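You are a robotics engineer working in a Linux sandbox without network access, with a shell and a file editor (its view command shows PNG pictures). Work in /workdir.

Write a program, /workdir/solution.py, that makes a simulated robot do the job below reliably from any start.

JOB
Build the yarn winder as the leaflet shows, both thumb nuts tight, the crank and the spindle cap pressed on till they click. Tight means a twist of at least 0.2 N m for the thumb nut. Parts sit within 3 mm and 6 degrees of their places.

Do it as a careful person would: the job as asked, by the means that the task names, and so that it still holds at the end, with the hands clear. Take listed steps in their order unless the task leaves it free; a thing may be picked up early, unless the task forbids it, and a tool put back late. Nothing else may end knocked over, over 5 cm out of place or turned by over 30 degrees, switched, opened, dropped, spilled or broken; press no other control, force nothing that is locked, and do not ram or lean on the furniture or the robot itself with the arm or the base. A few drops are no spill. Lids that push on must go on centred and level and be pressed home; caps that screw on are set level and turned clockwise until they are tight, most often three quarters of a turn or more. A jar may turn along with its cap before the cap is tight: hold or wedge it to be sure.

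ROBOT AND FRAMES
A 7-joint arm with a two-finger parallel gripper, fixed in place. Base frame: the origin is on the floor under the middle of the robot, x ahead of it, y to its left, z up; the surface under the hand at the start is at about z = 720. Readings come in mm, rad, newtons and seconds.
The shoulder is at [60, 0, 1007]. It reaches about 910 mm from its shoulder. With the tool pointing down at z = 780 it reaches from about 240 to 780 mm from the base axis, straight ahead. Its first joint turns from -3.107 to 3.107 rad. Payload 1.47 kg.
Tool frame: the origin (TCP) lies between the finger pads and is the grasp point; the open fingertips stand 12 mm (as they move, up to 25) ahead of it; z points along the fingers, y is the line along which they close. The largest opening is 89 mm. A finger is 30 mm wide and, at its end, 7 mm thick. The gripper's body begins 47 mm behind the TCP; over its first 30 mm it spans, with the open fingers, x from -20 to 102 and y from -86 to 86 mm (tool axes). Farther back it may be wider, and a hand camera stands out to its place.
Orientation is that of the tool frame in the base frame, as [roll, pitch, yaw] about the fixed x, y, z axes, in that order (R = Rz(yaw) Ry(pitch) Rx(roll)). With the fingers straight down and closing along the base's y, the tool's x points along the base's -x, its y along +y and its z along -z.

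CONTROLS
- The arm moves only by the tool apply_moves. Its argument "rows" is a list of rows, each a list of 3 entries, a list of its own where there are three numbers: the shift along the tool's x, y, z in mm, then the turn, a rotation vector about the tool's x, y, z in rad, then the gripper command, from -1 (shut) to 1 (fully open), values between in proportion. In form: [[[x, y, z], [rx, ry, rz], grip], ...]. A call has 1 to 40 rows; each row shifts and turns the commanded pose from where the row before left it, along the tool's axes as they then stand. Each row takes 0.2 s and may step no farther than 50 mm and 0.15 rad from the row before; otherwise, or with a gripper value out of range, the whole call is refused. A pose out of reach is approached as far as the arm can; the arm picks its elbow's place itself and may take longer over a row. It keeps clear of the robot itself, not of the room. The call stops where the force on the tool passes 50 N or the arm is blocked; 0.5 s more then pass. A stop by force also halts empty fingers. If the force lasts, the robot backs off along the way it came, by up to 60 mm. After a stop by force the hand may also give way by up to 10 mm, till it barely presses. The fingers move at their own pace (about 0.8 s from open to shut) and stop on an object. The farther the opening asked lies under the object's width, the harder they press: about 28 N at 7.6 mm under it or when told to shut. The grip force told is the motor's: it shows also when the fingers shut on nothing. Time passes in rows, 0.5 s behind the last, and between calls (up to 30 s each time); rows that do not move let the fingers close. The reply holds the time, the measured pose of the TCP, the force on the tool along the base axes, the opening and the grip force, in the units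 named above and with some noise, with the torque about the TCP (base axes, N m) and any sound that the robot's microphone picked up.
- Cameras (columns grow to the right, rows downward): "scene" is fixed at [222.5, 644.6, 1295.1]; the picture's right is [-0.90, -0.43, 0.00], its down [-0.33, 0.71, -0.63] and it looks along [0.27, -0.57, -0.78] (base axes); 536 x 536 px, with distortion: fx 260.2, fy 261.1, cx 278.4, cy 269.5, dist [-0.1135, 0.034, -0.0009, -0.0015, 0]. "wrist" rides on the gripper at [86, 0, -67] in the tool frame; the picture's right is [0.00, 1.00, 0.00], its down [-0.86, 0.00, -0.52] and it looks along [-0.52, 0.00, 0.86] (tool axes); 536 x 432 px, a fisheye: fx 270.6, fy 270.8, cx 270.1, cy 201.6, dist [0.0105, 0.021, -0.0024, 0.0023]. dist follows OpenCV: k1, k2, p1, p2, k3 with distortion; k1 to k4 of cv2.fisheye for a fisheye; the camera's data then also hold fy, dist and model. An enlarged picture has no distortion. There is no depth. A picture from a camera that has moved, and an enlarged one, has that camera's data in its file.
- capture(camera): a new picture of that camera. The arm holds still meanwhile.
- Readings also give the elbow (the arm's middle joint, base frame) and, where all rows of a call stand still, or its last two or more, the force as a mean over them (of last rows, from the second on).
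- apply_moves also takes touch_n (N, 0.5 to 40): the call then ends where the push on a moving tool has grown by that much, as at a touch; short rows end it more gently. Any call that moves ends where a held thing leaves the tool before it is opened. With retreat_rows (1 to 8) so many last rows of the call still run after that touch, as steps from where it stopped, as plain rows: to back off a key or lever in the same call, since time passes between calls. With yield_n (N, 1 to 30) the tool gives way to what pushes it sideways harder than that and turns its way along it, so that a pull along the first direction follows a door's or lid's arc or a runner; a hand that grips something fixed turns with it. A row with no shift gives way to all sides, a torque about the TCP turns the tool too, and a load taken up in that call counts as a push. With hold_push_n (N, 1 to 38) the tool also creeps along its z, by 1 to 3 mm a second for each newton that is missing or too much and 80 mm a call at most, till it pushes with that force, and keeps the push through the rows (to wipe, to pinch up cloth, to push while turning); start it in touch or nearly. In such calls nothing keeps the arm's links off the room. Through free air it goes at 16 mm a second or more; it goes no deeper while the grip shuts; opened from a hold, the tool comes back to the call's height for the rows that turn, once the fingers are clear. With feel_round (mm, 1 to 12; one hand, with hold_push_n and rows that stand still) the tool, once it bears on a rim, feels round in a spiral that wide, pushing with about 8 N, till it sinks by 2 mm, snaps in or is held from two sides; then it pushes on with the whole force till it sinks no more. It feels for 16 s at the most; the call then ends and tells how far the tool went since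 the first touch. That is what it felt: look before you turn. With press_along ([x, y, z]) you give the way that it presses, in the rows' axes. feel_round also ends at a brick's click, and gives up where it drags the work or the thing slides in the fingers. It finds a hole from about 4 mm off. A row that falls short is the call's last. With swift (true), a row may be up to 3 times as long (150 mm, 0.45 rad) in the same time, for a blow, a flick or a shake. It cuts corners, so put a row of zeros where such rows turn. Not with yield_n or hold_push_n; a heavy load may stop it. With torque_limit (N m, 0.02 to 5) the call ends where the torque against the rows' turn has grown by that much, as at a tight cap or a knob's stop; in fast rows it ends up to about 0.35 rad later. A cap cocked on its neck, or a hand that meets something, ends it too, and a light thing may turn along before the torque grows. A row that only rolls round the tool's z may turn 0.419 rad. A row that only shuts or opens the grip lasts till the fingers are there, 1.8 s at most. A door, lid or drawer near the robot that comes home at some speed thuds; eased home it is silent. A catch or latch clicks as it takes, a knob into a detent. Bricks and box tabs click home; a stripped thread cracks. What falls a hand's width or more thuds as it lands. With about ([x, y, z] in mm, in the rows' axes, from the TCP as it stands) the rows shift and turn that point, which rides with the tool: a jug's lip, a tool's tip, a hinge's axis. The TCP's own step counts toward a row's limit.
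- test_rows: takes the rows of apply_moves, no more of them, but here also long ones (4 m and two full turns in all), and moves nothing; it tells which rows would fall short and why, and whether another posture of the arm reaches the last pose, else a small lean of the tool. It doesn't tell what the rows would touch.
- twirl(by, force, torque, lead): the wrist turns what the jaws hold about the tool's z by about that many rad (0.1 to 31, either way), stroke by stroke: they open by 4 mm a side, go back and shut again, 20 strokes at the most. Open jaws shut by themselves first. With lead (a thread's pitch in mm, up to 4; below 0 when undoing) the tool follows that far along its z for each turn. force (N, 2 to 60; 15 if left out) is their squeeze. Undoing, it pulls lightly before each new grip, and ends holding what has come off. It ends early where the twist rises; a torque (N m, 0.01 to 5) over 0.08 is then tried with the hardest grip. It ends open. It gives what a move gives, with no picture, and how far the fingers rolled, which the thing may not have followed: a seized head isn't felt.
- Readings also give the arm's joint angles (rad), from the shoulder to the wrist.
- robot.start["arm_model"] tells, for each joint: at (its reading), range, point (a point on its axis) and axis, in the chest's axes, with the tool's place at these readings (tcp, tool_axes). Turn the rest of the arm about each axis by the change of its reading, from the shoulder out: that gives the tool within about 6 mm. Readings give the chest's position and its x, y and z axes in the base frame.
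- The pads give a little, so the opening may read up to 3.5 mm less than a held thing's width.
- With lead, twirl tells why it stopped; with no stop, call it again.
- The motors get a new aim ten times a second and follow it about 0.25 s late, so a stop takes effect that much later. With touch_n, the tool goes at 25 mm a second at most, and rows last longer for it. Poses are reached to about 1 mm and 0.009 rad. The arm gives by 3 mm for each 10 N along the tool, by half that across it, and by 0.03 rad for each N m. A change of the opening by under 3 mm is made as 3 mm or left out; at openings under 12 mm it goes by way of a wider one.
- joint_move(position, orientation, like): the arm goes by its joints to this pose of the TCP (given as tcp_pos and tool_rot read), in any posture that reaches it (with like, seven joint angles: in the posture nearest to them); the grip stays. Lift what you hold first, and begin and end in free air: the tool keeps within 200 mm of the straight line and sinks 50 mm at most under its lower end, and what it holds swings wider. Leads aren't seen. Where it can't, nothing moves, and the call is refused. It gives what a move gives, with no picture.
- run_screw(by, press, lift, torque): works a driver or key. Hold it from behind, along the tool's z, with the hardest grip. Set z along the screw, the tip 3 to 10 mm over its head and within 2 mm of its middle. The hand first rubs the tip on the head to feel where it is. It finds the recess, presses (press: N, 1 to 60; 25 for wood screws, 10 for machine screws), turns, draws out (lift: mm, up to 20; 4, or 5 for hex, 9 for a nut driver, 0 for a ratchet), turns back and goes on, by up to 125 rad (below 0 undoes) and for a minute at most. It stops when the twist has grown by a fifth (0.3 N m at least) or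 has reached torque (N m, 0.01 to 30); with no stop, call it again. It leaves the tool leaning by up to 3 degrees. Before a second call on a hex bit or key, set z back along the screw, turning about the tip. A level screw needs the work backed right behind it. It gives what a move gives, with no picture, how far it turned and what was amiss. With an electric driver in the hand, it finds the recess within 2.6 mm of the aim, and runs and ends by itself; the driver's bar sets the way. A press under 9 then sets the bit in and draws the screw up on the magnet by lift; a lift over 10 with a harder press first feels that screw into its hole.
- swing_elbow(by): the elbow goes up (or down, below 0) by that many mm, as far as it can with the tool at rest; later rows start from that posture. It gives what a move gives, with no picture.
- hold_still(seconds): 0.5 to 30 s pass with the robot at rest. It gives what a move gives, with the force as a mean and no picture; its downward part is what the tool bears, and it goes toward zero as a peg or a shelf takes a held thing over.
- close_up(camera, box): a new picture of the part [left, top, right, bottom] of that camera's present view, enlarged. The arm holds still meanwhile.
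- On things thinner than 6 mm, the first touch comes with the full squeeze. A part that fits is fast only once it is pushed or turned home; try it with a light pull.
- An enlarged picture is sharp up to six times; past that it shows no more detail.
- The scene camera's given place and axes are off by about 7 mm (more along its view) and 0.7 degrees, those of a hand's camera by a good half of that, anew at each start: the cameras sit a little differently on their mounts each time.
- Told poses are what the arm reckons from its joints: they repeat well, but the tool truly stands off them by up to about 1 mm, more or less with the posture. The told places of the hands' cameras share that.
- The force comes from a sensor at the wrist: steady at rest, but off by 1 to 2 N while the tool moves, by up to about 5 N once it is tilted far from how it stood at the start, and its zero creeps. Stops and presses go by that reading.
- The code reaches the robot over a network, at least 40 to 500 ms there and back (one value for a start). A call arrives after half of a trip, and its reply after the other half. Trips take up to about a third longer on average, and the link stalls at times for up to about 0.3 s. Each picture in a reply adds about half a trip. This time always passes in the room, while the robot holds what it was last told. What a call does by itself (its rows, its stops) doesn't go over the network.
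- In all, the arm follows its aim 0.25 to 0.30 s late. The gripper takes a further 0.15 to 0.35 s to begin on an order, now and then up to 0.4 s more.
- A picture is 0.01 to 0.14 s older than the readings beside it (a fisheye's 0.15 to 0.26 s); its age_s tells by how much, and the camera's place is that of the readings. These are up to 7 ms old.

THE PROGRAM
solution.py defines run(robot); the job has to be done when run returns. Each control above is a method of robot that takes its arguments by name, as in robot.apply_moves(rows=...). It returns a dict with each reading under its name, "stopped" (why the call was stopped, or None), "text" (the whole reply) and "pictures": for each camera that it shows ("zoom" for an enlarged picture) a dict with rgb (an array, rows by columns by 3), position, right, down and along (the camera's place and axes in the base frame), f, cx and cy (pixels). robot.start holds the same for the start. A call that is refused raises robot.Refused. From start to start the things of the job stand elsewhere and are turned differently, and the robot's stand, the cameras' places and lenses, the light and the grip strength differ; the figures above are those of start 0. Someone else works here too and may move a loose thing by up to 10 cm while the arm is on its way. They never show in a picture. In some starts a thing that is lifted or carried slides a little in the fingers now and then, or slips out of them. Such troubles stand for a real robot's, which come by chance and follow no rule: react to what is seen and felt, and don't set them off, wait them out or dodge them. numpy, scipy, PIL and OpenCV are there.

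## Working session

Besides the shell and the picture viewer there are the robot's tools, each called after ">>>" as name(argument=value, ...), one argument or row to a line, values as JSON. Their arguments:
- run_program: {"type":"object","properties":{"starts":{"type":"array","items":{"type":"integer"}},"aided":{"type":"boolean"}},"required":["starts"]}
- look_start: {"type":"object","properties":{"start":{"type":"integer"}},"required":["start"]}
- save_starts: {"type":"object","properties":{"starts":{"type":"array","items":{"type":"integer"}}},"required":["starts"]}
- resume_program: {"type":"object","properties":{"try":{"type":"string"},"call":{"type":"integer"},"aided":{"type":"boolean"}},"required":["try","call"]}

Start 0 reads:
clock: 0.0
tcp_pos: [444.2, 129.8, 1004.5]
tool_rot: [-3.142, 0.0, -3.14]
ft_force: [0.0, 0.0, 0.0]
wrist_torque: [0.0, 0.0, 0.0]
grip_width: 88.8
gripper_force: 0.0
joint angles: [1.637, -0.604, -1.07, 2.15, -0.536, 1.346, -2.358]
elbow: [116.0, -142.0, 1262.1]
chest position: [-0.0, -0.0, 1007.1]
chest axes: [[1.0, 0.0004, 0.0], [-0.0004, 1.0, 0.0], [0.0, 0.0, 1.0]]
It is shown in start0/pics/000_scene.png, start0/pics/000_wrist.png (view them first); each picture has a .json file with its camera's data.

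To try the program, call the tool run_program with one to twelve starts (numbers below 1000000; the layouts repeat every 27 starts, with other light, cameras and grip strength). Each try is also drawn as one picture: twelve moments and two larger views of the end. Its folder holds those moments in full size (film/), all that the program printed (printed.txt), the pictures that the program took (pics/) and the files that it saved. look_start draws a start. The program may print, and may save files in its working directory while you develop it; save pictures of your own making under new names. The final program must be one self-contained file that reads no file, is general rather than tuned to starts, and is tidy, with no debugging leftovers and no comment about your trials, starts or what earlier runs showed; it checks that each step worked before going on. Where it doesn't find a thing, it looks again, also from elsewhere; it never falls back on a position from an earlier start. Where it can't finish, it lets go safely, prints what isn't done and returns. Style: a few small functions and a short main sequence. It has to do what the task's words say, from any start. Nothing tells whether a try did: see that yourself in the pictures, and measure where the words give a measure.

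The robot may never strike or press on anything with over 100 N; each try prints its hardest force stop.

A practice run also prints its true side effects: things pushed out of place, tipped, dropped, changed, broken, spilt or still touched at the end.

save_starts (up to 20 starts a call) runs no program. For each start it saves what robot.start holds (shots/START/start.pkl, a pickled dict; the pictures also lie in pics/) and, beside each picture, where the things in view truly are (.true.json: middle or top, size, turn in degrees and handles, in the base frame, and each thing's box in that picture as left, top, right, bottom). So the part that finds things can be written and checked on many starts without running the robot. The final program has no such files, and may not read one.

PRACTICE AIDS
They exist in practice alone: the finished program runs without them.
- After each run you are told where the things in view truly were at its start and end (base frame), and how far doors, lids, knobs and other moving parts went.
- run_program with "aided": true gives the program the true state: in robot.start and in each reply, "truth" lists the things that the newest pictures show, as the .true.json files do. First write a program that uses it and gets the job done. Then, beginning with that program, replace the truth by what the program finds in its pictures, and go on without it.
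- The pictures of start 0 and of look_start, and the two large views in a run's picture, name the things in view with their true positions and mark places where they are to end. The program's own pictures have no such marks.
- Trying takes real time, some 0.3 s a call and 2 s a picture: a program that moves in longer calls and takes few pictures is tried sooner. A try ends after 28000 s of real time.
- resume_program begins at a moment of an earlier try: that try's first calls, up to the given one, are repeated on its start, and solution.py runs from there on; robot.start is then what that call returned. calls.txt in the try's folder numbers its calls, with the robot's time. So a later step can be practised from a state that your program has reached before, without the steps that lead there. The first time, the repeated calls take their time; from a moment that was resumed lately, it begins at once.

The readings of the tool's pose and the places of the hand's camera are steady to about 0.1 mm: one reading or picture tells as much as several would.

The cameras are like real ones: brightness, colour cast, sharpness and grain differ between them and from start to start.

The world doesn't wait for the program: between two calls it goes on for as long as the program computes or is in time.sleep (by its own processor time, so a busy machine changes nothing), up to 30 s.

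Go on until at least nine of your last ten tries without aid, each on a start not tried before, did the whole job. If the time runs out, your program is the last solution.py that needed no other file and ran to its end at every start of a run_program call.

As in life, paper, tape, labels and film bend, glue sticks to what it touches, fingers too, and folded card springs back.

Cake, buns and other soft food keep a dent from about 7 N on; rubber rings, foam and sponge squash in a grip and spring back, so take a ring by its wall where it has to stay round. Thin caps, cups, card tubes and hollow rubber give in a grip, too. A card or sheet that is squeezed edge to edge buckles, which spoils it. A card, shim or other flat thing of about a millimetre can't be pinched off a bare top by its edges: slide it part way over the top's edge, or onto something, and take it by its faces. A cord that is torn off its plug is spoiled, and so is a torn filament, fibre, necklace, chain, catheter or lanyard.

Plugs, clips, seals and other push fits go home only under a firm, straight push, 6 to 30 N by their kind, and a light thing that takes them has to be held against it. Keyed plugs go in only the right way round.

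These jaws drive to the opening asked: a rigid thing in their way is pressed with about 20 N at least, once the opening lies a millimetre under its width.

```bash
cd /workdir; ls -laR . | head -50; cat start0/pics/*.json; nproc; free -g; python3 -c "import cv2, scipy, numpy; print(cv2.__version__, scipy.__version__, numpy.__version__)"
```

```text
.:
total 16
drwxr-xr-x  4 agent agent 4096 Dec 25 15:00 .
drwxr-xr-x 22 root  root  4096 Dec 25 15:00 ..
drwxr-xr-x  2 agent agent 4096 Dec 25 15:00 pics
drwxr-xr-x  3 agent agent 4096 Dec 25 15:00 start0

./pics:
total 8
drwxr-xr-x 2 agent agent 4096 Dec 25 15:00 .
drwxr-xr-x 4 agent agent 4096 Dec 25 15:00 ..

./start0:
total 12
drwxr-xr-x 3 agent agent 4096 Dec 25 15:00 .
drwxr-xr-x 4 agent agent 4096 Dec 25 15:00 ..
drwxr-xr-x 2 agent agent 4096 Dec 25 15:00 pics

./start0/pics:
total 672
drwxr-xr-x 2 agent agent   4096 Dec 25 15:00 .
drwxr-xr-x 3 agent agent   4096 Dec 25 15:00 ..
-rw-r--r-- 1 agent agent    275 Jan  1  1970 000_scene.json
-rw-r--r-- 1 agent agent 368124 Jan  1  1970 000_scene.png
-rw-r--r-- 1 agent agent    268 Jan  1  1970 000_wrist.json
-rw-r--r-- 1 agent agent 302691 Jan  1  1970 000_wrist.png
{"position": [222.5, 644.6, 1295.1], "right": [-0.9047, -0.426, 0.0], "down": [-0.3321, 0.7053, -0.6264], "along": [0.2668, -0.5667, -0.7795], "f": 260.2, "cx": 278.4, "cy": 269.5, "fy": 261.1, "dist": [-0.1135, 0.034, -0.0009, -0.0015, 0], "model": "radial", "age_s": 0.092}{"position": [358.6, 130.0, 1071.5], "right": [-0.0019, 1.0, 0.0005], "down": [0.8562, 0.0014, 0.5167], "along": [0.5167, 0.0014, -0.8562], "f": 270.6, "cx": 270.1, "cy": 201.6, "fy": 270.8, "dist": [0.0105, 0.021, -0.0024, 0.0023], "model": "fisheye", "age_s": 0.182}2
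               total        used        free      shared  buff/cache   available
Mem:               3           0           3           0           0           3
Swap:              0           0           0
4.12.0 1.16.1 2.3.5
```

View /workdir/start0/pics/000_scene.png

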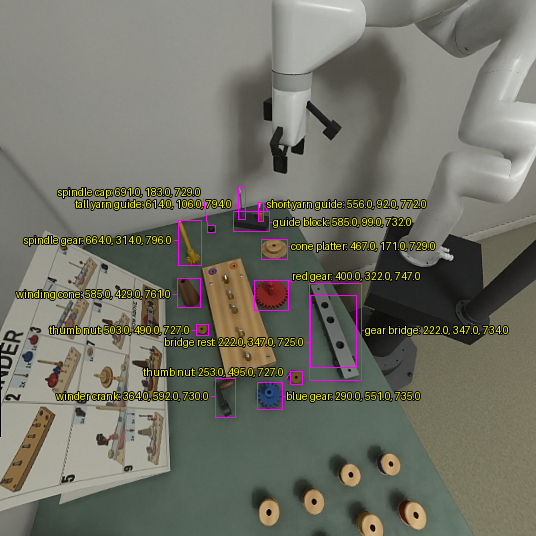

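View /workdir/start0/pics/000_wrist.png

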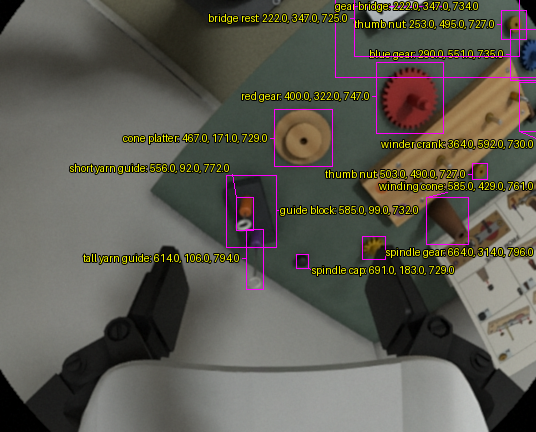

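>>> save_starts(
  starts=[0,1,2,3,4,5,6,7,8,9,10,11,12,13,14,15,16,17,18,19],
)

```text
shots/0: start.pkl, pics/000_scene.true.json, pics/000_wrist.true.json
shots/1: start.pkl, pics/000_scene.true.json, pics/000_wrist.true.json
shots/2: start.pkl, pics/000_scene.true.json, pics/000_wrist.true.json
shots/3: start.pkl, pics/000_scene.true.json, pics/000_wrist.true.json
shots/4: start.pkl, pics/000_scene.true.json, pics/000_wrist.true.json
shots/5: start.pkl, pics/000_scene.true.json, pics/000_wrist.true.json
shots/6: start.pkl, pics/000_scene.true.json, pics/000_wrist.true.json
shots/7: start.pkl, pics/000_scene.true.json, pics/000_wrist.true.json
shots/8: start.pkl, pics/000_scene.true.json, pics/000_wrist.true.json
shots/9: start.pkl, pics/000_scene.true.json, pics/000_wrist.true.json
shots/10: start.pkl, pics/000_scene.true.json, pics/000_wrist.true.json
shots/11: start.pkl, pics/000_scene.true.json, pics/000_wrist.true.json
shots/12: start.pkl, pics/000_scene.true.json, pics/000_wrist.true.json
shots/13: start.pkl, pics/000_scene.true.json, pics/000_wrist.true.json
shots/14: start.pkl, pics/000_scene.true.json, pics/000_wrist.true.json
shots/15: start.pkl, pics/000_scene.true.json, pics/000_wrist.true.json
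shots/16: start.pkl, pics/000_scene.true.json, pics/000_wrist.true.json
shots/17: start.pkl, pics/000_scene.true.json, pics/000_wrist.true.json
shots/18: start.pkl, pics/000_scene.true.json, pics/000_wrist.true.json
shots/19: start.pkl, pics/000_scene.true.json, pics/000_wrist.true.json
```

>>> look_start(
  start=1,
)

```text
clock: 0.0
tcp_pos: [467.0, -33.2, 1047.1]
tool_rot: [-3.142, 0.0, -3.14]
ft_force: [0.0, 0.0, 0.0]
wrist_torque: [0.0, 0.0, 0.0]
grip_width: 88.8
gripper_force: 0.1
joint angles: [1.41, -0.77, -1.07, 2.014, -0.656, 1.564, -2.648]
elbow: [76.0, -191.0, 1234.8]
chest position: [0.1, -0.2, 1007.1]
chest axes: [[1.0, 0.0004, 0.0], [-0.0004, 1.0, 0.0], [0.0, 0.0, 1.0]]
pictures: runs/002_start1/pics/000_scene.png, runs/002_start1/pics/000_wrist.png
```

```bash
cd /workdir; ls -R shots/0 runs; cat shots/0/pics/000_scene.true.json; echo; python3 -c "
import pickle
d=pickle.load(open('shots/0/start.pkl','rb'))
for k,v in d.items():
    if k=='pictures':
        for c,p in v.items():
            print(c,{a:(b if a!='rgb' else b.shape) for a,b in p.items()})
    else: print(k,repr(v))
"
```

```text
runs:
002_start1

runs/002_start1:
pics

runs/002_start1/pics:
000_scene.json
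000_scene.png
000_wrist.json
000_wrist.png

shots/0:
pics
start.pkl

shots/0/pics:
000_scene.json
000_scene.png
000_scene.true.json
000_wrist.json
000_wrist.png
000_wrist.true.json
{"time_s": 0.0, "things": [{"name": "red gear", "centre": [400.0, 322.0, 747.0], "size": [89.0, 89.0, 55.0], "yaw": -25.0, "tilt": 0, "foot_top_z": [720.0, 775.0], "box": [254, 280, 288, 310]}, {"name": "blue gear", "centre": [290.0, 551.0, 735.0], "size": [53.0, 53.0, 30.0], "yaw": -170.0, "tilt": 0, "foot_top_z": [720.0, 750.0], "box": [257, 382, 282, 409]}, {"name": "spindle gear", "centre": [664.0, 314.0, 796.0], "size": [41.0, 41.0, 153.0], "yaw": 104.0, "tilt": 0, "foot_top_z": [720.0, 873.0], "box": [178, 220, 201, 265]}, {"name": "gear bridge", "centre": [222.0, 347.0, 734.0], "size": [250.0, 34.0, 8.0], "yaw": -51.0, "tilt": 0, "foot_top_z": [730.0, 738.0], "box": [309, 283, 361, 380]}, {"name": "cone platter", "centre": [467.0, 171.0, 729.0], "size": [80.0, 80.0, 18.0], "yaw": -134.0, "tilt": 0, "foot_top_z": [720.0, 738.0], "box": [261, 239, 287, 259]}, {"name": "winding cone", "centre": [585.0, 429.0, 761.0], "size": [47.0, 47.0, 82.0], "yaw": -2.0, "tilt": 0, "foot_top_z": [720.0, 802.0], "box": [177, 278, 200, 307]}, {"name": "tall yarn guide", "centre": [614.0, 106.0, 794.0], "size": [16.0, 20.0, 132.0], "yaw": 13.0, "tilt": 0, "foot_top_z": [728.0, 860.0], "box": [238, 187, 245, 219]}, {"name": "short yarn guide", "centre": [556.0, 92.0, 772.0], "size": [16.0, 20.0, 87.0], "yaw": 13.0, "tilt": 0, "foot_top_z": [728.0, 815.0], "box": [258, 202, 263, 221]}, {"name": "thumb nut", "centre": [253.0, 495.0, 727.0], "size": [26.0, 26.0, 14.0], "yaw": 48.0, "tilt": 0, "foot_top_z": [720.0, 734.0], "box": [290, 371, 302, 384]}, {"name": "thumb nut", "centre": [503.0, 490.0, 727.0], "size":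 [26.0, 26.0, 14.0], "yaw": 111.0, "tilt": 0, "foot_top_z": [720.0, 734.0], "box": [196, 324, 208, 335]}, {"name": "winder crank", "centre": [364.0, 592.0, 730.0], "size": [24.0, 70.0, 40.0], "yaw": -57.0, "tilt": 91, "foot_top_z": [715.0, 745.0], "box": [215, 378, 235, 417]}, {"name": "spindle cap", "centre": [691.0, 183.0, 729.0], "size": [22.0, 22.0, 18.0], "yaw": -101.0, "tilt": 0, "foot_top_z": [720.0, 738.0], "box": [207, 225, 215, 232]}, {"name": "guide block", "centre": [585.0, 99.0, 732.0], "size": [50.0, 110.0, 24.0], "yaw": -77.0, "tilt": 0, "foot_top_z": [720.0, 744.0], "box": [233, 211, 269, 231]}, {"name": "bridge rest", "centre": [222.0, 347.0, 725.0], "size": [182.0, 50.0, 10.0], "yaw": -51.0, "tilt": 0, "foot_top_z": [720.0, 730.0], "box": [310, 295, 356, 367]}]}
stopped None
text 'clock: 0.0\ntcp_pos: [444.2, 129.8, 1004.5]\ntool_rot: [-3.142, 0.0, -3.14]\nft_force: [0.0, 0.0, 0.0]\nwrist_torque: [0.0, 0.0, 0.0]\ngrip_width: 88.8\ngripper_force: 0.0\njoint angles: [1.637, -0.604, -1.07, 2.15, -0.536, 1.346, -2.358]\nelbow: [116.0, -142.0, 1262.1]\nchest position: [-0.0, -0.0, 1007.1]\nchest axes: [[1.0, 0.0004, 0.0], [-0.0004, 1.0, 0.0], [0.0, 0.0, 1.0]]'
clock 0.0
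tcp_pos [444.2, 129.8, 1004.5]
tool_rot [-3.142, 0.0, -3.14]
ft_force [0.0, 0.0, 0.0]
wrist_torque [0.0, 0.0, 0.0]
grip_width 88.8
gripper_force 0.0
joint angles [1.637, -0.604, -1.07, 2.15, -0.536, 1.346, -2.358]
elbow [116.0, -142.0, 1262.1]
chest position [-0.0, -0.0, 1007.1]
chest axes [[1.0, 0.0004, 0.0], [-0.0004, 1.0, 0.0], [0.0, 0.0, 1.0]]
scene {'position': array([ 222.5,  644.6, 1295.1]), 'right': array([-0.9047, -0.426 ,  0.    ]), 'down': array([-0.3321,  0.7053, -0.6264]), 'along': array([ 0.2668, -0.5667, -0.7795]), 'f': 260.2, 'cx': 278.4, 'cy': 269.5, 'fy': 261.1, 'dist': array([-0.1135,  0.034 , -0.0009, -0.0015,  0.    ]), 'model': 'radial', 'age_s': 0.092, 'rgb': (536, 536, 3)}
wrist {'position': array([ 358.6,  130. , 1071.5]), 'right': array([-1.9e-03,  1.0e+00,  5.0e-04]), 'down': array([0.8562, 0.0014, 0.5167]), 'along': array([ 0.5167,  0.0014, -0.8562]), 'f': 270.6, 'cx': 270.1, 'cy': 201.6, 'fy': 270.8, 'dist': array([ 0.0105,  0.021 , -0.0024,  0.0023]), 'model': 'fisheye', 'age_s': 0.182, 'rgb': (432, 536, 3)}
arm_model {'at': [1.63642, -0.60388, -1.07024, 2.15025, -0.53617, 1.34617, -2.35881], 'range': [[-3.05433, 3.05433], [-2.02458, 2.05949], [-3.05433, 3.05433], [-0.05236, 3.15905], [-3.05433, 3.05433], [-1.65806, 3.10669], [-3.05433, 3.05433]], 'point': [[60.0, 0.0, 0.0], [60.0, 0.0, 0.0], [70.9, -166.0, 241.2], [115.5, -142.3, 255.5], [390.5, 75.8, 244.2], [390.5, 75.8, 244.2], [444.3, 129.5, 147.2]], 'axis': [[0.0, 0.0, 1.0], [-0.9979, -0.0655, 0.0], [0.0372, -0.5666, 0.8231], [-0.5262, 0.6891, 0.4982], [0.6905, 0.6882, -0.2226], [-0.7059, 0.7083, 0.0002], [-0.0001, 0.0002, -1.0]], 'slides': [False, False, False, False, False, False, False], 'tcp': [444.3, 129.5, -2.6], 'tool_axes': [[-1.0, -0.0009, 0.0001], [-0.0009, 1.0, 0.0002], [-0.0001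, 0.0002, -1.0]]}
```

View /workdir/runs/002_start1/pics/000_scene.png

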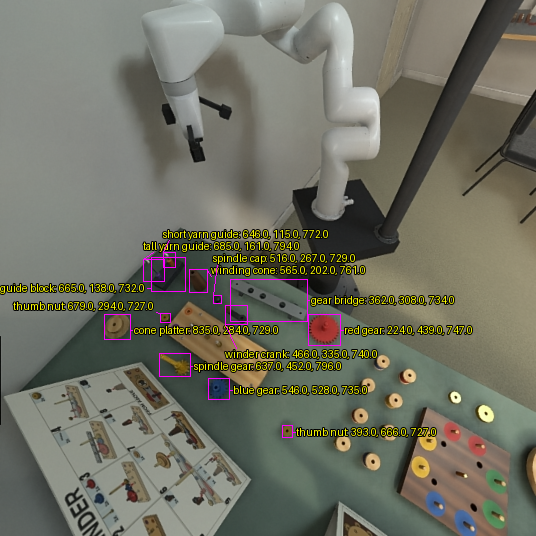

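```bash
cd /workdir; mkdir -p tmp; python3 -c "
import pickle, cv2, numpy as np
ims=[]
for s in range(20):
    d=pickle.load(open(f'shots/{s}/start.pkl','rb'))
    im=d['pictures']['scene']['rgb'][:,:,::-1].copy()
    print(s,im.shape,d['pictures']['wrist']['rgb'].shape,d['pictures']['scene']['position'],d['pictures']['scene']['along'],d['pictures']['scene']['f'],d['tcp_pos'],d['tool_rot'], d['chest position'])
    im=cv2.resize(im,(536,536)); cv2.putText(im,str(s),(5,25),0,1,(0,0,255),2)
    ims.append(im)
for k in range(0,20,6):
    a=ims[k:k+6]
    while len(a)<6: a.append(np.zeros_like(a[0]))
    cv2.imwrite(f'tmp/m{k}.png',np.vstack([np.hstack(a[:3]),np.hstack(a[3:])]))
"
```

```text
0 (536, 536, 3) (432, 536, 3) [ 222.5  644.6 1295.1] [ 0.2668 -0.5667 -0.7795] 260.2 [444.2, 129.8, 1004.5] [-3.142, 0.0, -3.14] [-0.0, -0.0, 1007.1]
1 (536, 536, 3) (432, 536, 3) [ 399.   645.9 1455.6] [-0.1219 -0.5035 -0.8553] 256.6 [467.0, -33.2, 1047.1] [-3.142, 0.0, -3.14] [0.1, -0.2, 1007.1]
2 (536, 536, 3) (432, 536, 3) [ 401.6  647.3 1455. ] [ 0.1943 -0.3317 -0.9232] 273.2 [331.7, 398.7, 1033.9] [3.142, 0.0, -3.142] [0.0, 0.1, 1007.2]
3 (536, 536, 3) (432, 536, 3) [ 223.2  496.7 1295.8] [ 0.3983 -0.3984 -0.8262] 219.4 [452.5, 96.4, 1040.6] [3.14, -0.002, -3.142] [-0.0, 0.1, 1007.2]
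4 (536, 536, 3) (432, 536, 3) [  53.5  645.9 1456.4] [ 0.4296 -0.4982 -0.7532] 234.5 [459.1, -60.6, 1047.6] [3.141, 0.0, -3.14] [-0.0, 0.1, 1007.0]
5 (536, 536, 3) (432, 536, 3) [  54.5  498.6 1295.9] [ 0.5514 -0.1705 -0.8167] 208.7 [447.8, 155.5, 1055.0] [-3.142, 0.002, 3.142] [0.1, -0.1, 1007.2]
6 (536, 536, 3) (432, 536, 3) [ 222.7  496.2 1455.8] [ 0.3196 -0.4682 -0.8238] 275.3 [452.0, -100.3, 1013.0] [3.142, 0.0, -3.14] [-0.0, -0.1, 1007.1]
7 (536, 536, 3) (432, 536, 3) [  54.3  648.1 1455.9] [ 0.5267 -0.2382 -0.816 ] 241.7 [433.4, 241.9, 1063.3] [3.142, 0.002, -3.14] [-0.3, -0.0, 1006.9]
8 (536, 536, 3) (432, 536, 3) [ 399.5  645.3 1295.9] [-0.0655 -0.5759 -0.8149] 260.5 [377.9, 358.7, 1021.1] [3.141, 0.0, -3.14] [-0.1, 0.1, 1007.1]
9 (536, 536, 3) (432, 536, 3) [ 225.6  645.  1295.7] [ 0.5508 -0.4922 -0.6741] 278.5 [454.3, -88.4, 985.6] [-3.141, 0.0, -3.14] [-0.0, 0.1, 1007.1]
10 (536, 536, 3) (432, 536, 3) [ 224.4  498.3 1455.8] [ 0.531  -0.2    -0.8234] 227.9 [458.9, -62.0, 1033.3] [3.141, 0.0, -3.14] [-0.1, 0.2, 1006.9]
11 (536, 536, 3) (432, 536, 3) [ 400.2  497.1 1294.9] [ 0.0143 -0.3548 -0.9348] 257.3 [293.5, 352.4, 1026.0] [3.142, 0.001, 3.141] [-0.1, -0.2, 1007.0]
12 (536, 536, 3) (432, 536, 3) [ 223.6  646.8 1455.9] [ 0.4339 -0.394  -0.8103] 249.0 [199.5, 420.4, 1080.0] [3.141, 0.0, -3.139] [-0.0, -0.1, 1007.0]
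13 (536, 536, 3) (432, 536, 3) [ 398.2  645.8 1295.8] [-0.2224 -0.5129 -0.8291] 228.8 [193.6, 445.2, 1024.9] [-3.141, 0.0, -3.142] [-0.1, -0.0, 1007.0]
14 (536, 536, 3) (432, 536, 3) [  56.1  647.2 1458. ] [ 0.7498 -0.3428 -0.566 ] 230.5 [384.0, 124.3, 1013.7] [-3.142, 0.0, -3.142] [0.0, 0.0, 1007.1]
15 (536, 536, 3) (432, 536, 3) [ 398.3  497.5 1454.9] [-0.2127 -0.3051 -0.9283] 234.1 [192.1, 350.0, 1030.6] [-3.141, 0.0, 3.142] [-0.1, 0.1, 1007.0]
16 (536, 536, 3) (432, 536, 3) [ 400.1  496.5 1295.2] [ 0.0201 -0.4265 -0.9043] 228.5 [339.5, 383.5, 1055.8] [3.142, 0.0, 3.141] [-0.1, 0.1, 1007.0]
17 (536, 536, 3) (432, 536, 3) [ 400.5  646.6 1455.2] [ 0.0592 -0.419  -0.906 ] 228.7 [199.4, 432.6, 986.0] [3.141, 0.0, -3.14] [-0.1, 0.0, 1006.8]
18 (536, 536, 3) (432, 536, 3) [ 401.4  646.3 1455.4] [ 0.1703 -0.4595 -0.8717] 316.5 [450.8, 106.9, 1014.4] [3.141, 0.002, -3.14] [-0.0, 0.0, 1007.1]
19 (536, 536, 3) (432, 536, 3) [ 223.9  498.1 1455.7] [ 0.4801 -0.2312 -0.8462] 210.9 [452.4, 82.7, 1023.3] [3.136, -0.003, 3.14] [0.0, 0.1, 1007.0]
```

>>> save_starts(
  starts=[20,21,22,23,24,25,26,27,28,29,30,31,32,33,34,35,36,37,38,39],
)

```text
shots/20: start.pkl, pics/000_scene.true.json, pics/000_wrist.true.json
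shots/21: start.pkl, pics/000_scene.true.json, pics/000_wrist.true.json
shots/22: start.pkl, pics/000_scene.true.json, pics/000_wrist.true.json
shots/23: start.pkl, pics/000_scene.true.json, pics/000_wrist.true.json
shots/24: start.pkl, pics/000_scene.true.json, pics/000_wrist.true.json
shots/25: start.pkl, pics/000_scene.true.json, pics/000_wrist.true.json
shots/26: start.pkl, pics/000_scene.true.json, pics/000_wrist.true.json
shots/27: start.pkl, pics/000_scene.true.json, pics/000_wrist.true.json
shots/28: start.pkl, pics/000_scene.true.json, pics/000_wrist.true.json
shots/29: start.pkl, pics/000_scene.true.json, pics/000_wrist.true.json
shots/30: start.pkl, pics/000_scene.true.json, pics/000_wrist.true.json
shots/31: start.pkl, pics/000_scene.true.json, pics/000_wrist.true.json
shots/32: start.pkl, pics/000_scene.true.json, pics/000_wrist.true.json
shots/33: start.pkl, pics/000_scene.true.json, pics/000_wrist.true.json
shots/34: start.pkl, pics/000_scene.true.json, pics/000_wrist.true.json
shots/35: start.pkl, pics/000_scene.true.json, pics/000_wrist.true.json
shots/36: start.pkl, pics/000_scene.true.json, pics/000_wrist.true.json
shots/37: start.pkl, pics/000_scene.true.json, pics/000_wrist.true.json
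shots/38: start.pkl, pics/000_scene.true.json, pics/000_wrist.true.json
shots/39: start.pkl, pics/000_scene.true.json, pics/000_wrist.true.json
```

View /workdir/tmp/m0.png

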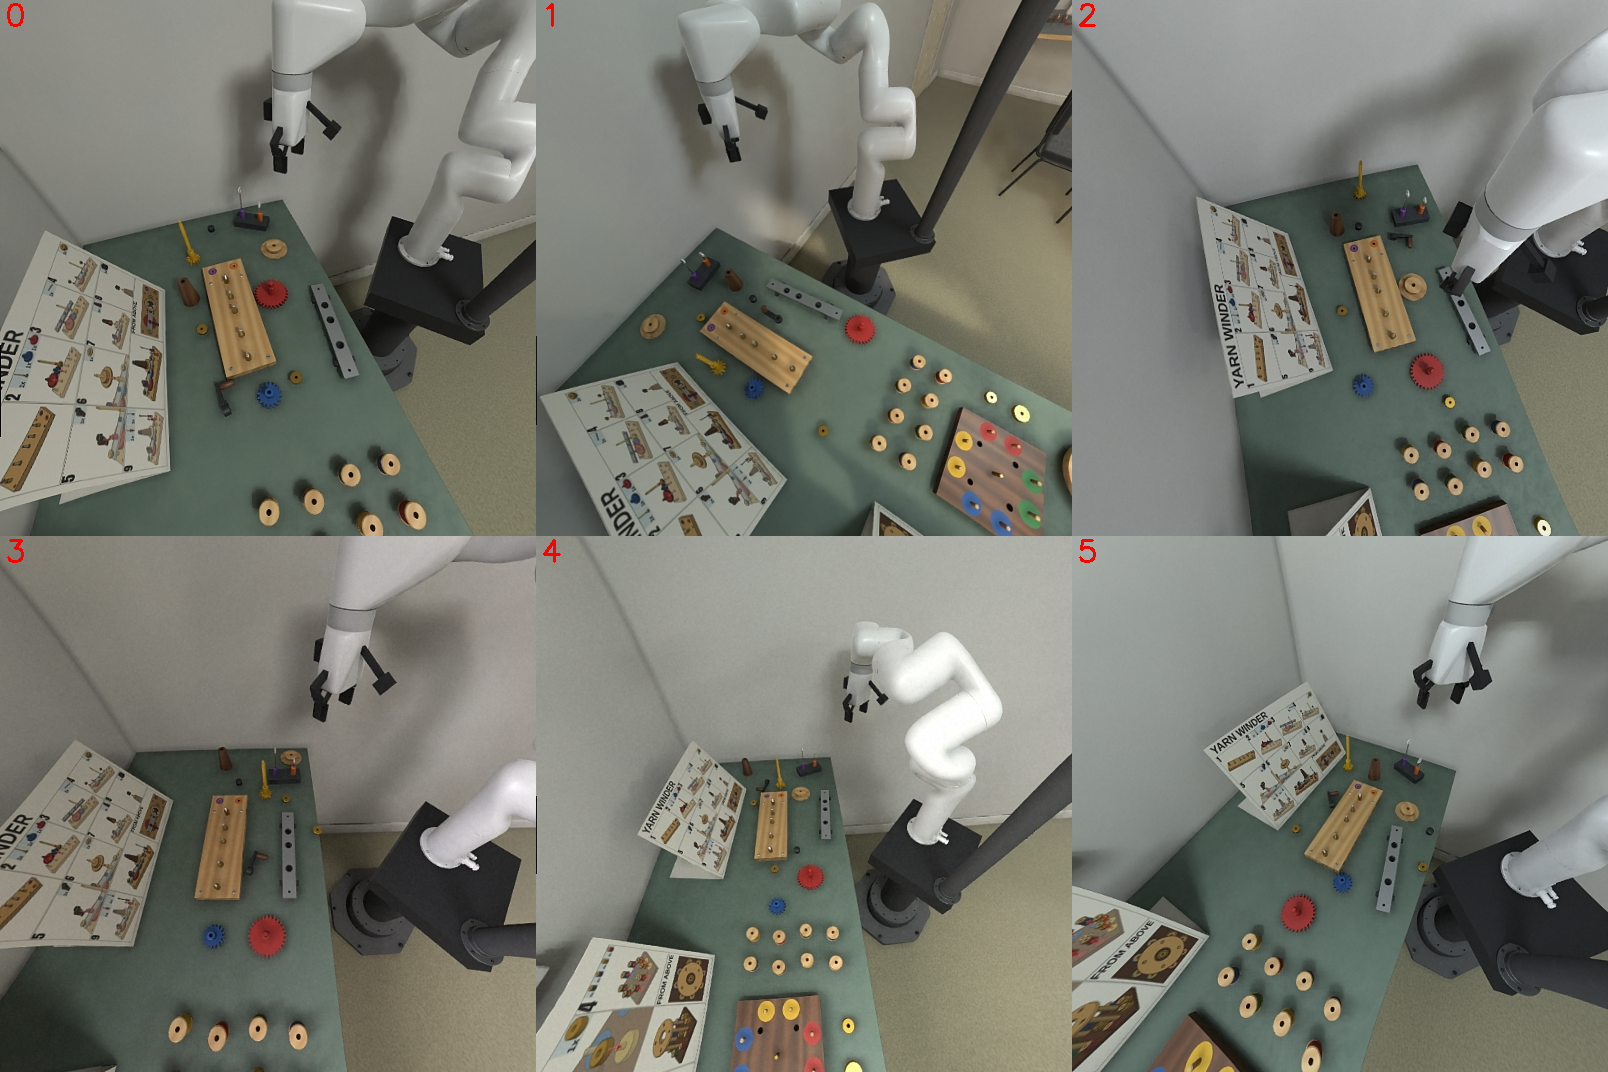

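View /workdir/tmp/m6.png

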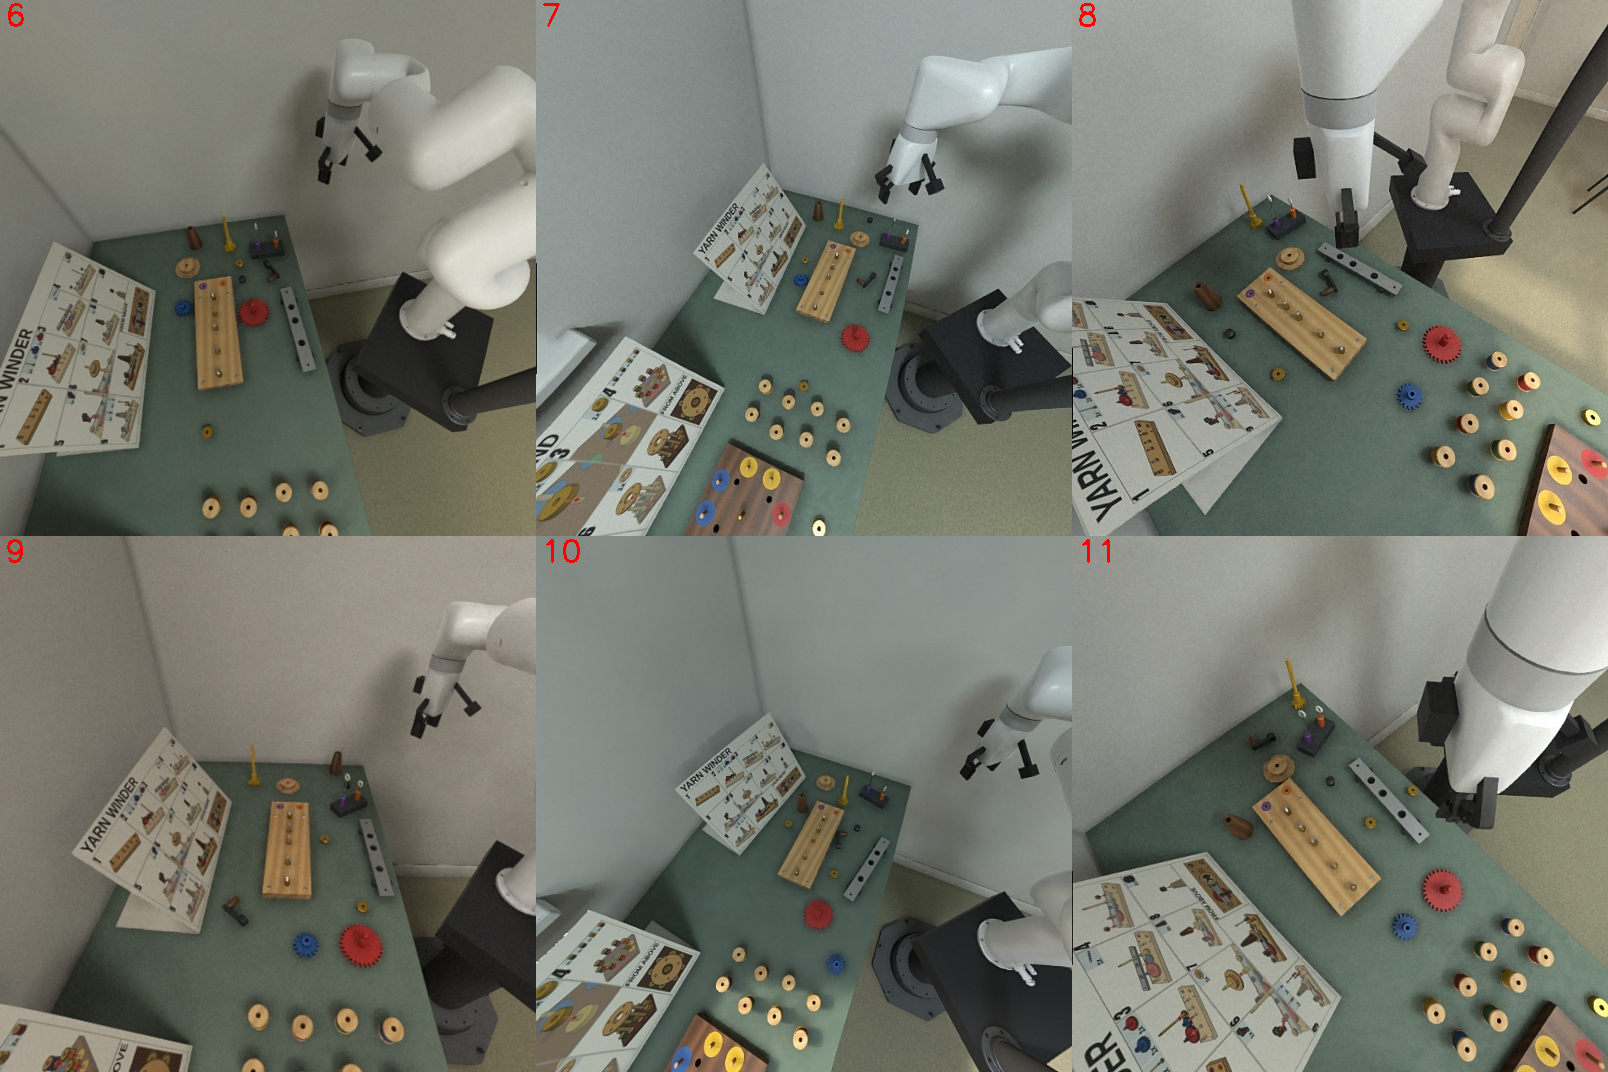

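```bash
cd /workdir; python3 -c "
import json, numpy as np
ab={'red gear':'R','blue gear':'B','spindle gear':'S','gear bridge':'Br','cone platter':'P','winding cone':'C','tall yarn guide':'T','short yarn guide':'Sh','thumb nut':'N','winder crank':'K','spindle cap':'Cap'}
for s in range(30):
    t=json.load(open(f'shots/{s}/pics/000_scene.true.json'))['things']
    print(s,' '.join(f\"{ab.get(x['name'],x['name'])}({x['centre'][0]:.0f},{x['centre'][1]:.0f}\"+(f\",y{x['yaw']:.0f}\" if x['name'] in('gear bridge','winder crank') else '')+(f\",t{x['tilt']}\" if x['tilt'] else '')+(f\",z{x['centre'][2]:.0f}\" if x['name']=='winder crank' else '')+')' for x in t if x['name'] not in ('guide block','bridge rest')))
"
```

```text
0 R(400,322) B(290,551) S(664,314) Br(222,347,y-51) P(467,171) C(585,429) T(614,106) Sh(556,92) N(253,495) N(503,490) K(364,592,y-57,t91,z730) Cap(691,183)
1 R(224,439) B(546,528) S(637,452) Br(362,308,y-40) P(835,284) C(565,202) T(685,161) Sh(646,115) N(393,666) N(679,294) K(466,335,y44,z740) Cap(516,267)
2 R(245,536) B(368,646) S(661,151) Br(228,343,y-41) P(377,351) C(656,299) T(505,167) Sh(460,127) N(165,576) N(512,510) K(468,241,y-169,t91,z730) Cap(604,259) green braiding bobbin(97,617) red braiding bobbin(141,679)
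3 R(271,495) B(358,583) S(571,209) Br(377,307,y-46) P(629,20) C(772,218) T(597,135) Sh(556,91) N(507,180) N(362,199) K(412,392,y-80,t91,z730) Cap(673,238)
4 R(272,409) B(285,549) S(662,172) Br(403,171,y-50) P(559,150) C(846,214) T(646,40) Sh(620,-14) N(380,470) N(667,324) K(720,229,y98,t91,z730) Cap(376,365)
5 R(168,610) B(208,481) S(622,337) Br(212,340,y-33) P(366,211) C(550,258) T(554,136) Sh(499,114) N(177,258) N(408,573) K(485,429,y-23,t91,z730) Cap(273,179)
6 R(474,242) B(652,350) S(685,97) Br(347,212,y-42) P(744,239) C(791,153) T(595,59) Sh(552,18) N(614,133) N(376,553) K(519,107,y144,t91,z730) Cap(570,174)
7 R(230,429) B(492,503) S(675,259) Br(351,217,y-47) P(580,213) C(759,316) T(523,122) Sh(482,78) N(164,628) N(563,458) K(405,288,y93,t91,z730) Cap(653,120)
8 R(172,477) B(271,576) S(625,38) Br(334,250,y-42) P(515,189) C(711,307) T(550,81) Sh(503,44) N(537,501) N(251,423) K(424,285,y93,t91,z730) Cap(654,397) green braiding bobbin(132,582) leaflet(747,511)
9 R(267,380) B(345,463) S(844,202) Br(383,165,y-43) P(755,128) C(701,-59) T(557,89) Sh(543,30) N(315,310) N(508,222) K(497,519,y-10,t91,z730) Cap(617,-21)
10 R(334,450) B(197,453) S(685,206) Br(410,245,y-58) P(802,233) C(715,366) T(684,99) Sh(633,68) N(431,358) N(661,440) K(531,282,y-42,t91,z730) Cap(557,211)
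11 R(208,467) B(289,543) S(580,-20) Br(330,266,y-49) P(603,192) C(661,357) T(529,124) Sh(503,70) N(368,325) N(269,241) K(662,107,y15,t91,z730) Cap(468,225) green braiding bobbin(132,582) blue braiding bobbin(70,537) red braiding bobbin(177,644)
12 R(287,521) B(342,669) S(755,321) Br(364,294,y-45) P(675,114) C(851,343) T(625,204) Sh(578,168) N(608,495) N(508,232) K(411,344,y110,t91,z730) Cap(229,360) blue braiding bobbin(106,573) green braiding bobbin(167,617) red braiding bobbin(53,626)
13 R(365,326) B(494,429) S(854,140) Br(446,110,y-49) P(632,53) C(801,224) T(670,-46) Sh(627,-89) N(618,447) N(641,367) K(479,255,y110,t91,z730) Cap(805,63) blue braiding bobbin(177,431) green braiding bobbin(238,476) red braiding bobbin(124,484) yellow braiding bobbin(185,529)
14 R(287,367) B(376,524) S(796,119) Br(434,217,y-43) P(582,95) C(883,202) T(716,-30) Sh(690,-84) N(656,352) N(437,450) K(493,258,y-72,t91,z730) Cap(612,-44)
15 R(314,315) B(547,470) S(611,-12) Br(505,207,y-47) P(809,208) C(650,376) T(725,78) Sh(677,42) N(516,89) N(240,430) K(664,220,y-145,t91,z730) Cap(713,346) blue braiding bobbin(106,502) green braiding bobbin(167,547) red braiding bobbin(53,555) red braiding bobbin(212,608)
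16 R(217,394) B(313,490) S(709,106) Br(467,221,y-53) P(753,223) C(659,178) T(655,13) Sh(596,2) N(554,440) N(460,581) K(339,350,y111,t91,z730) Cap(340,210) green braiding bobbin(167,547) red braiding bobbin(212,608) blue braiding bobbin(106,502)
17 R(185,543) B(237,627) S(698,335) Br(334,328,y-51) P(539,247) C(817,354) T(586,141) Sh(563,86) N(419,383) N(491,186) K(538,538,y88,t91,z730) Cap(744,235) blue braiding bobbin(70,608) green braiding bobbin(132,653) red braiding bobbin(176,714)
18 R(232,455) B(413,591) S(598,-42) Br(424,204,y-53) P(656,146) C(740,228) T(591,64) Sh(552,18) N(566,450) N(531,205) K(692,52,y-148,t91,z730) Cap(376,344)
19 R(206,524) B(394,633) S(491,134) Br(375,312,y-44) P(537,214) C(608,52) T(691,215) Sh(639,186) N(346,247) N(344,590) K(332,496,y175,t91,z730) Cap(768,133)
20 R(233,418) B(407,528) S(813,116) Br(415,167,y-43) P(580,113) C(714,99) T(650,6) Sh(593,-13) N(675,337) N(751,218) K(538,190,y0,t91,z730) Cap(791,40) leaflet(749,457)
21 R(170,426) B(525,518) S(762,255) Br(364,223,y-45) P(559,116) C(669,342) T(722,106) Sh(665,87) N(337,166) N(616,395) K(460,242,y161,t91,z730) Cap(385,288) blue braiding bobbin(106,502) green braiding bobbin(167,547) red braiding bobbin(53,555)
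22 R(179,470) B(442,636) S(800,362) Br(314,328,y-49) P(520,284) C(548,543) T(565,197) Sh(546,140) N(348,582) N(230,618) K(650,285,y150,t91,z730) Cap(668,188)
23 R(414,660) B(234,416) S(704,379) Br(401,225,y-52) P(523,263) C(712,142) T(617,161) Sh(563,136) N(607,484) N(353,443) K(430,330,y18,t91,z730) Cap(647,248)
24 R(269,463) B(359,518) S(663,58) Br(415,196,y-45) P(725,164) C(607,466) T(610,193) Sh(569,150) N(512,216) N(421,600) K(488,287,y26,t91,z730) Cap(445,323) blue braiding bobbin(141,537) green braiding bobbin(203,582) red braiding bobbin(247,644) red braiding bobbin(88,590)
25 R(233,500) B(408,566) S(731,261) Br(351,242,y-48) P(672,79) C(654,331) T(620,166) Sh(581,120) N(467,134) N(364,349) K(461,268,y22,t91,z730) Cap(341,166) leaflet(648,591)
26 R(313,587) B(426,636) S(860,326) Br(403,342,y-42) P(555,216) C(649,54) T(673,205) Sh(634,159) N(528,310) N(316,343) K(453,429,y176,t91,z730) Cap(396,483)
27 R(400,322) B(290,551) S(664,314) Br(222,347,y-51) P(467,171) C(585,429) T(614,106) Sh(556,92) N(253,495) N(503,490) K(364,592,y-57,t91,z730) Cap(691,183)
28 R(224,439) B(546,528) S(637,452) Br(362,308,y-40) P(835,284) C(565,202) T(685,161) Sh(646,115) N(393,666) N(679,294) K(466,335,y44,z740) Cap(516,267)
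29 R(245,536) B(368,646) S(661,151) Br(228,343,y-41) P(377,351) C(656,299) T(505,167) Sh(460,127) N(165,576) N(512,510) K(468,241,y-169,t91,z730) Cap(604,259)
```

```bash
cd /workdir; python3 -c "
import json
for s in (8,20,25):
    t=json.load(open(f'shots/{s}/pics/000_scene.true.json'))['things']
    print([x for x in t if x['name']=='leaflet'])
names=set()
import glob
for f in glob.glob('shots/*/pics/*.true.json'):
    for x in json.load(open(f))['things']: names.add((x['name'],tuple(x.keys())))
for n in sorted(names): print(n)
"
cat > lib0.py <<'EOF'
import numpy as np, cv2, pickle
from scipy.spatial.transform import Rotation as Rot

def Rof(rpy): return Rot.from_euler('xyz', rpy).as_matrix()
def down(yaw, pitch=0.0):
    # yaw: heading of the camera's view (tool -x); pitch>0 tips the fingers toward that heading
    R0 = np.array([[-1.,0,0],[0,1,0],[0,0,-1]])
    return Rot.from_euler('z', yaw).as_matrix() @ Rot.from_euler('y', -pitch).as_matrix() @ R0
class Arm:
    def __init__(s, robot):
        s.r = robot; s.last = robot.start
        s.p = np.array(s.last['tcp_pos'], float); s.R = Rof(s.last['tool_rot']); s.g = 1.0
    def go(s, p, R=None, g=None, step=45, **kw):
        R = s.R if R is None else R
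        if g is not None: s.g = g
        p = np.array(p, float)
        rv = Rot.from_matrix(s.R.T @ R).as_rotvec()
        n = int(max(1, np.ceil(np.linalg.norm(p - s.p)/step), np.ceil(np.linalg.norm(rv)/0.14)))
        rows = []; Rc = s.R
        for i in range(n):
            rows.append([list(Rc.T @ (p - s.p)/n), list(rv/n), s.g]); Rc = Rc @ Rot.from_rotvec(rv/n).as_matrix()
        for k in range(0, n, 40):
            s.last = s.r.apply_moves(rows=rows[k:k+40], **kw)
        s.p, s.R = p, R
        print(s.last['text'])
        return s.last
def project(cam, P):
    P = np.atleast_2d(P) - cam['position']
    x, y, z = P @ cam['right'], P @ cam['down'], P @ cam['along']
    a, b = x/z, y/z
    d = cam.get('dist')
    if cam.get('model') == 'fisheye':
        r = np.hypot(a, b) + 1e-12; t = np.arctan(r)
        k = t*(1 + d[0]*t**2 + d[1]*t**4 + d[2]*t**6 + d[3]*t**8)/r
        a, b = a*k, b*k
    elif d is not None:
        r2 = a*a + b*b; k = 1 + d[0]*r2 + d[1]*r2**2 + d[4]*r2**3
        a, b = a*k + 2*d[2]*a*b + d[3]*(r2 + 2*a*a), b*k + d[2]*(r2 + 2*b*b) + 2*d[3]*a*b
    return np.stack([cam['cx'] + cam['f']*a, cam['cy'] + cam.get('fy', cam['f'])*b], -1)
EOF
cat lib0.py > solution.py; cat >> solution.py <<'EOF'
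def run(robot):
    a = Arm(robot)
    yaw = np.radians(45)
    a.go([450, 300, 1050], down(yaw))
    r = a.go([500, 330, 1000], down(yaw, 0.55))
    print({k: (v if k != 'pictures' else {c: {x: y for x, y in p.items() if x != 'rgb'} for c, p in v.items()}) for k, v in r.items()})
    r = robot.capture(camera='wrist')
    for box in ([70,20,470,340],):
        r = robot.close_up(camera='wrist', box=box)
        print({k: (v if k != 'pictures' else {c: {x: (y if x != 'rgb' else y.shape) for x, y in p.items()} for c, p in v.items()}) for k, v in r.items()})
EOF
```

```text
[{'name': 'leaflet', 'centre': [747.0, 511.0, 853.0], 'size': [420.0, 193.0, 265.0], 'yaw': -43.0, 'tilt': 0, 'foot_top_z': [720.0, 985.0], 'box': [-11, 297, 214, 552]}]
[{'name': 'leaflet', 'centre': [749.0, 457.0, 853.0], 'size': [420.0, 193.0, 265.0], 'yaw': -43.0, 'tilt': 0, 'foot_top_z': [720.0, 985.0], 'box': [54, 218, 236, 441]}]
[{'name': 'leaflet', 'centre': [648.0, 591.0, 853.0], 'size': [420.0, 193.0, 265.0], 'yaw': -56.0, 'tilt': 0, 'foot_top_z': [720.0, 985.0], 'box': [131, 197, 277, 353]}]
('blue braiding bobbin', ('name', 'centre', 'size', 'yaw', 'tilt', 'foot_top_z'))
('blue braiding bobbin', ('name', 'centre', 'size', 'yaw', 'tilt', 'foot_top_z', 'box'))
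('blue gear', ('name', 'centre', 'size', 'yaw', 'tilt', 'foot_top_z', 'box'))
('bridge rest', ('name', 'centre', 'size', 'yaw', 'tilt', 'foot_top_z', 'box'))
('cone platter', ('name', 'centre', 'size', 'yaw', 'tilt', 'foot_top_z'))
('cone platter', ('name', 'centre', 'size', 'yaw', 'tilt', 'foot_top_z', 'box'))
('gear bridge', ('name', 'centre', 'size', 'yaw', 'tilt', 'foot_top_z', 'box'))
('green braiding bobbin', ('name', 'centre', 'size', 'yaw', 'tilt', 'foot_top_z', 'box'))
('guide block', ('name', 'centre', 'size', 'yaw', 'tilt', 'foot_top_z', 'box'))
('leaflet', ('name', 'centre', 'size', 'yaw', 'tilt', 'foot_top_z', 'box'))
('red braiding bobbin', ('name', 'centre', 'size', 'yaw', 'tilt', 'foot_top_z', 'box'))
('red gear', ('name', 'centre', 'size', 'yaw', 'tilt', 'foot_top_z', 'box'))
('short yarn guide', ('name', 'centre', 'size', 'yaw', 'tilt', 'foot_top_z'))
('short yarn guide', ('name', 'centre', 'size', 'yaw', 'tilt', 'foot_top_z', 'box'))
('spindle cap', ('name', 'centre', 'size', 'yaw', 'tilt', 'foot_top_z'))
('spindle cap', ('name', 'centre', 'size', 'yaw', 'tilt', 'foot_top_z', 'box'))
('spindle gear', ('name', 'centre', 'size', 'yaw', 'tilt', 'foot_top_z'))
('spindle gear', ('name', 'centre', 'size', 'yaw', 'tilt', 'foot_top_z', 'box'))
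('tall yarn guide', ('name', 'centre', 'size', 'yaw', 'tilt', 'foot_top_z'))
('tall yarn guide', ('name', 'centre', 'size', 'yaw', 'tilt', 'foot_top_z', 'box'))
('thumb nut', ('name', 'centre', 'size', 'yaw', 'tilt', 'foot_top_z'))
('thumb nut', ('name', 'centre', 'size', 'yaw', 'tilt', 'foot_top_z', 'box'))
('winder crank', ('name', 'centre', 'size', 'yaw', 'tilt', 'foot_top_z'))
('winder crank', ('name', 'centre', 'size', 'yaw', 'tilt', 'foot_top_z', 'box'))
('winding cone', ('name', 'centre', 'size', 'yaw', 'tilt', 'foot_top_z'))
('winding cone', ('name', 'centre', 'size', 'yaw', 'tilt', 'foot_top_z', 'box'))
('yellow braiding bobbin', ('name', 'centre', 'size', 'yaw', 'tilt', 'foot_top_z', 'box'))
```

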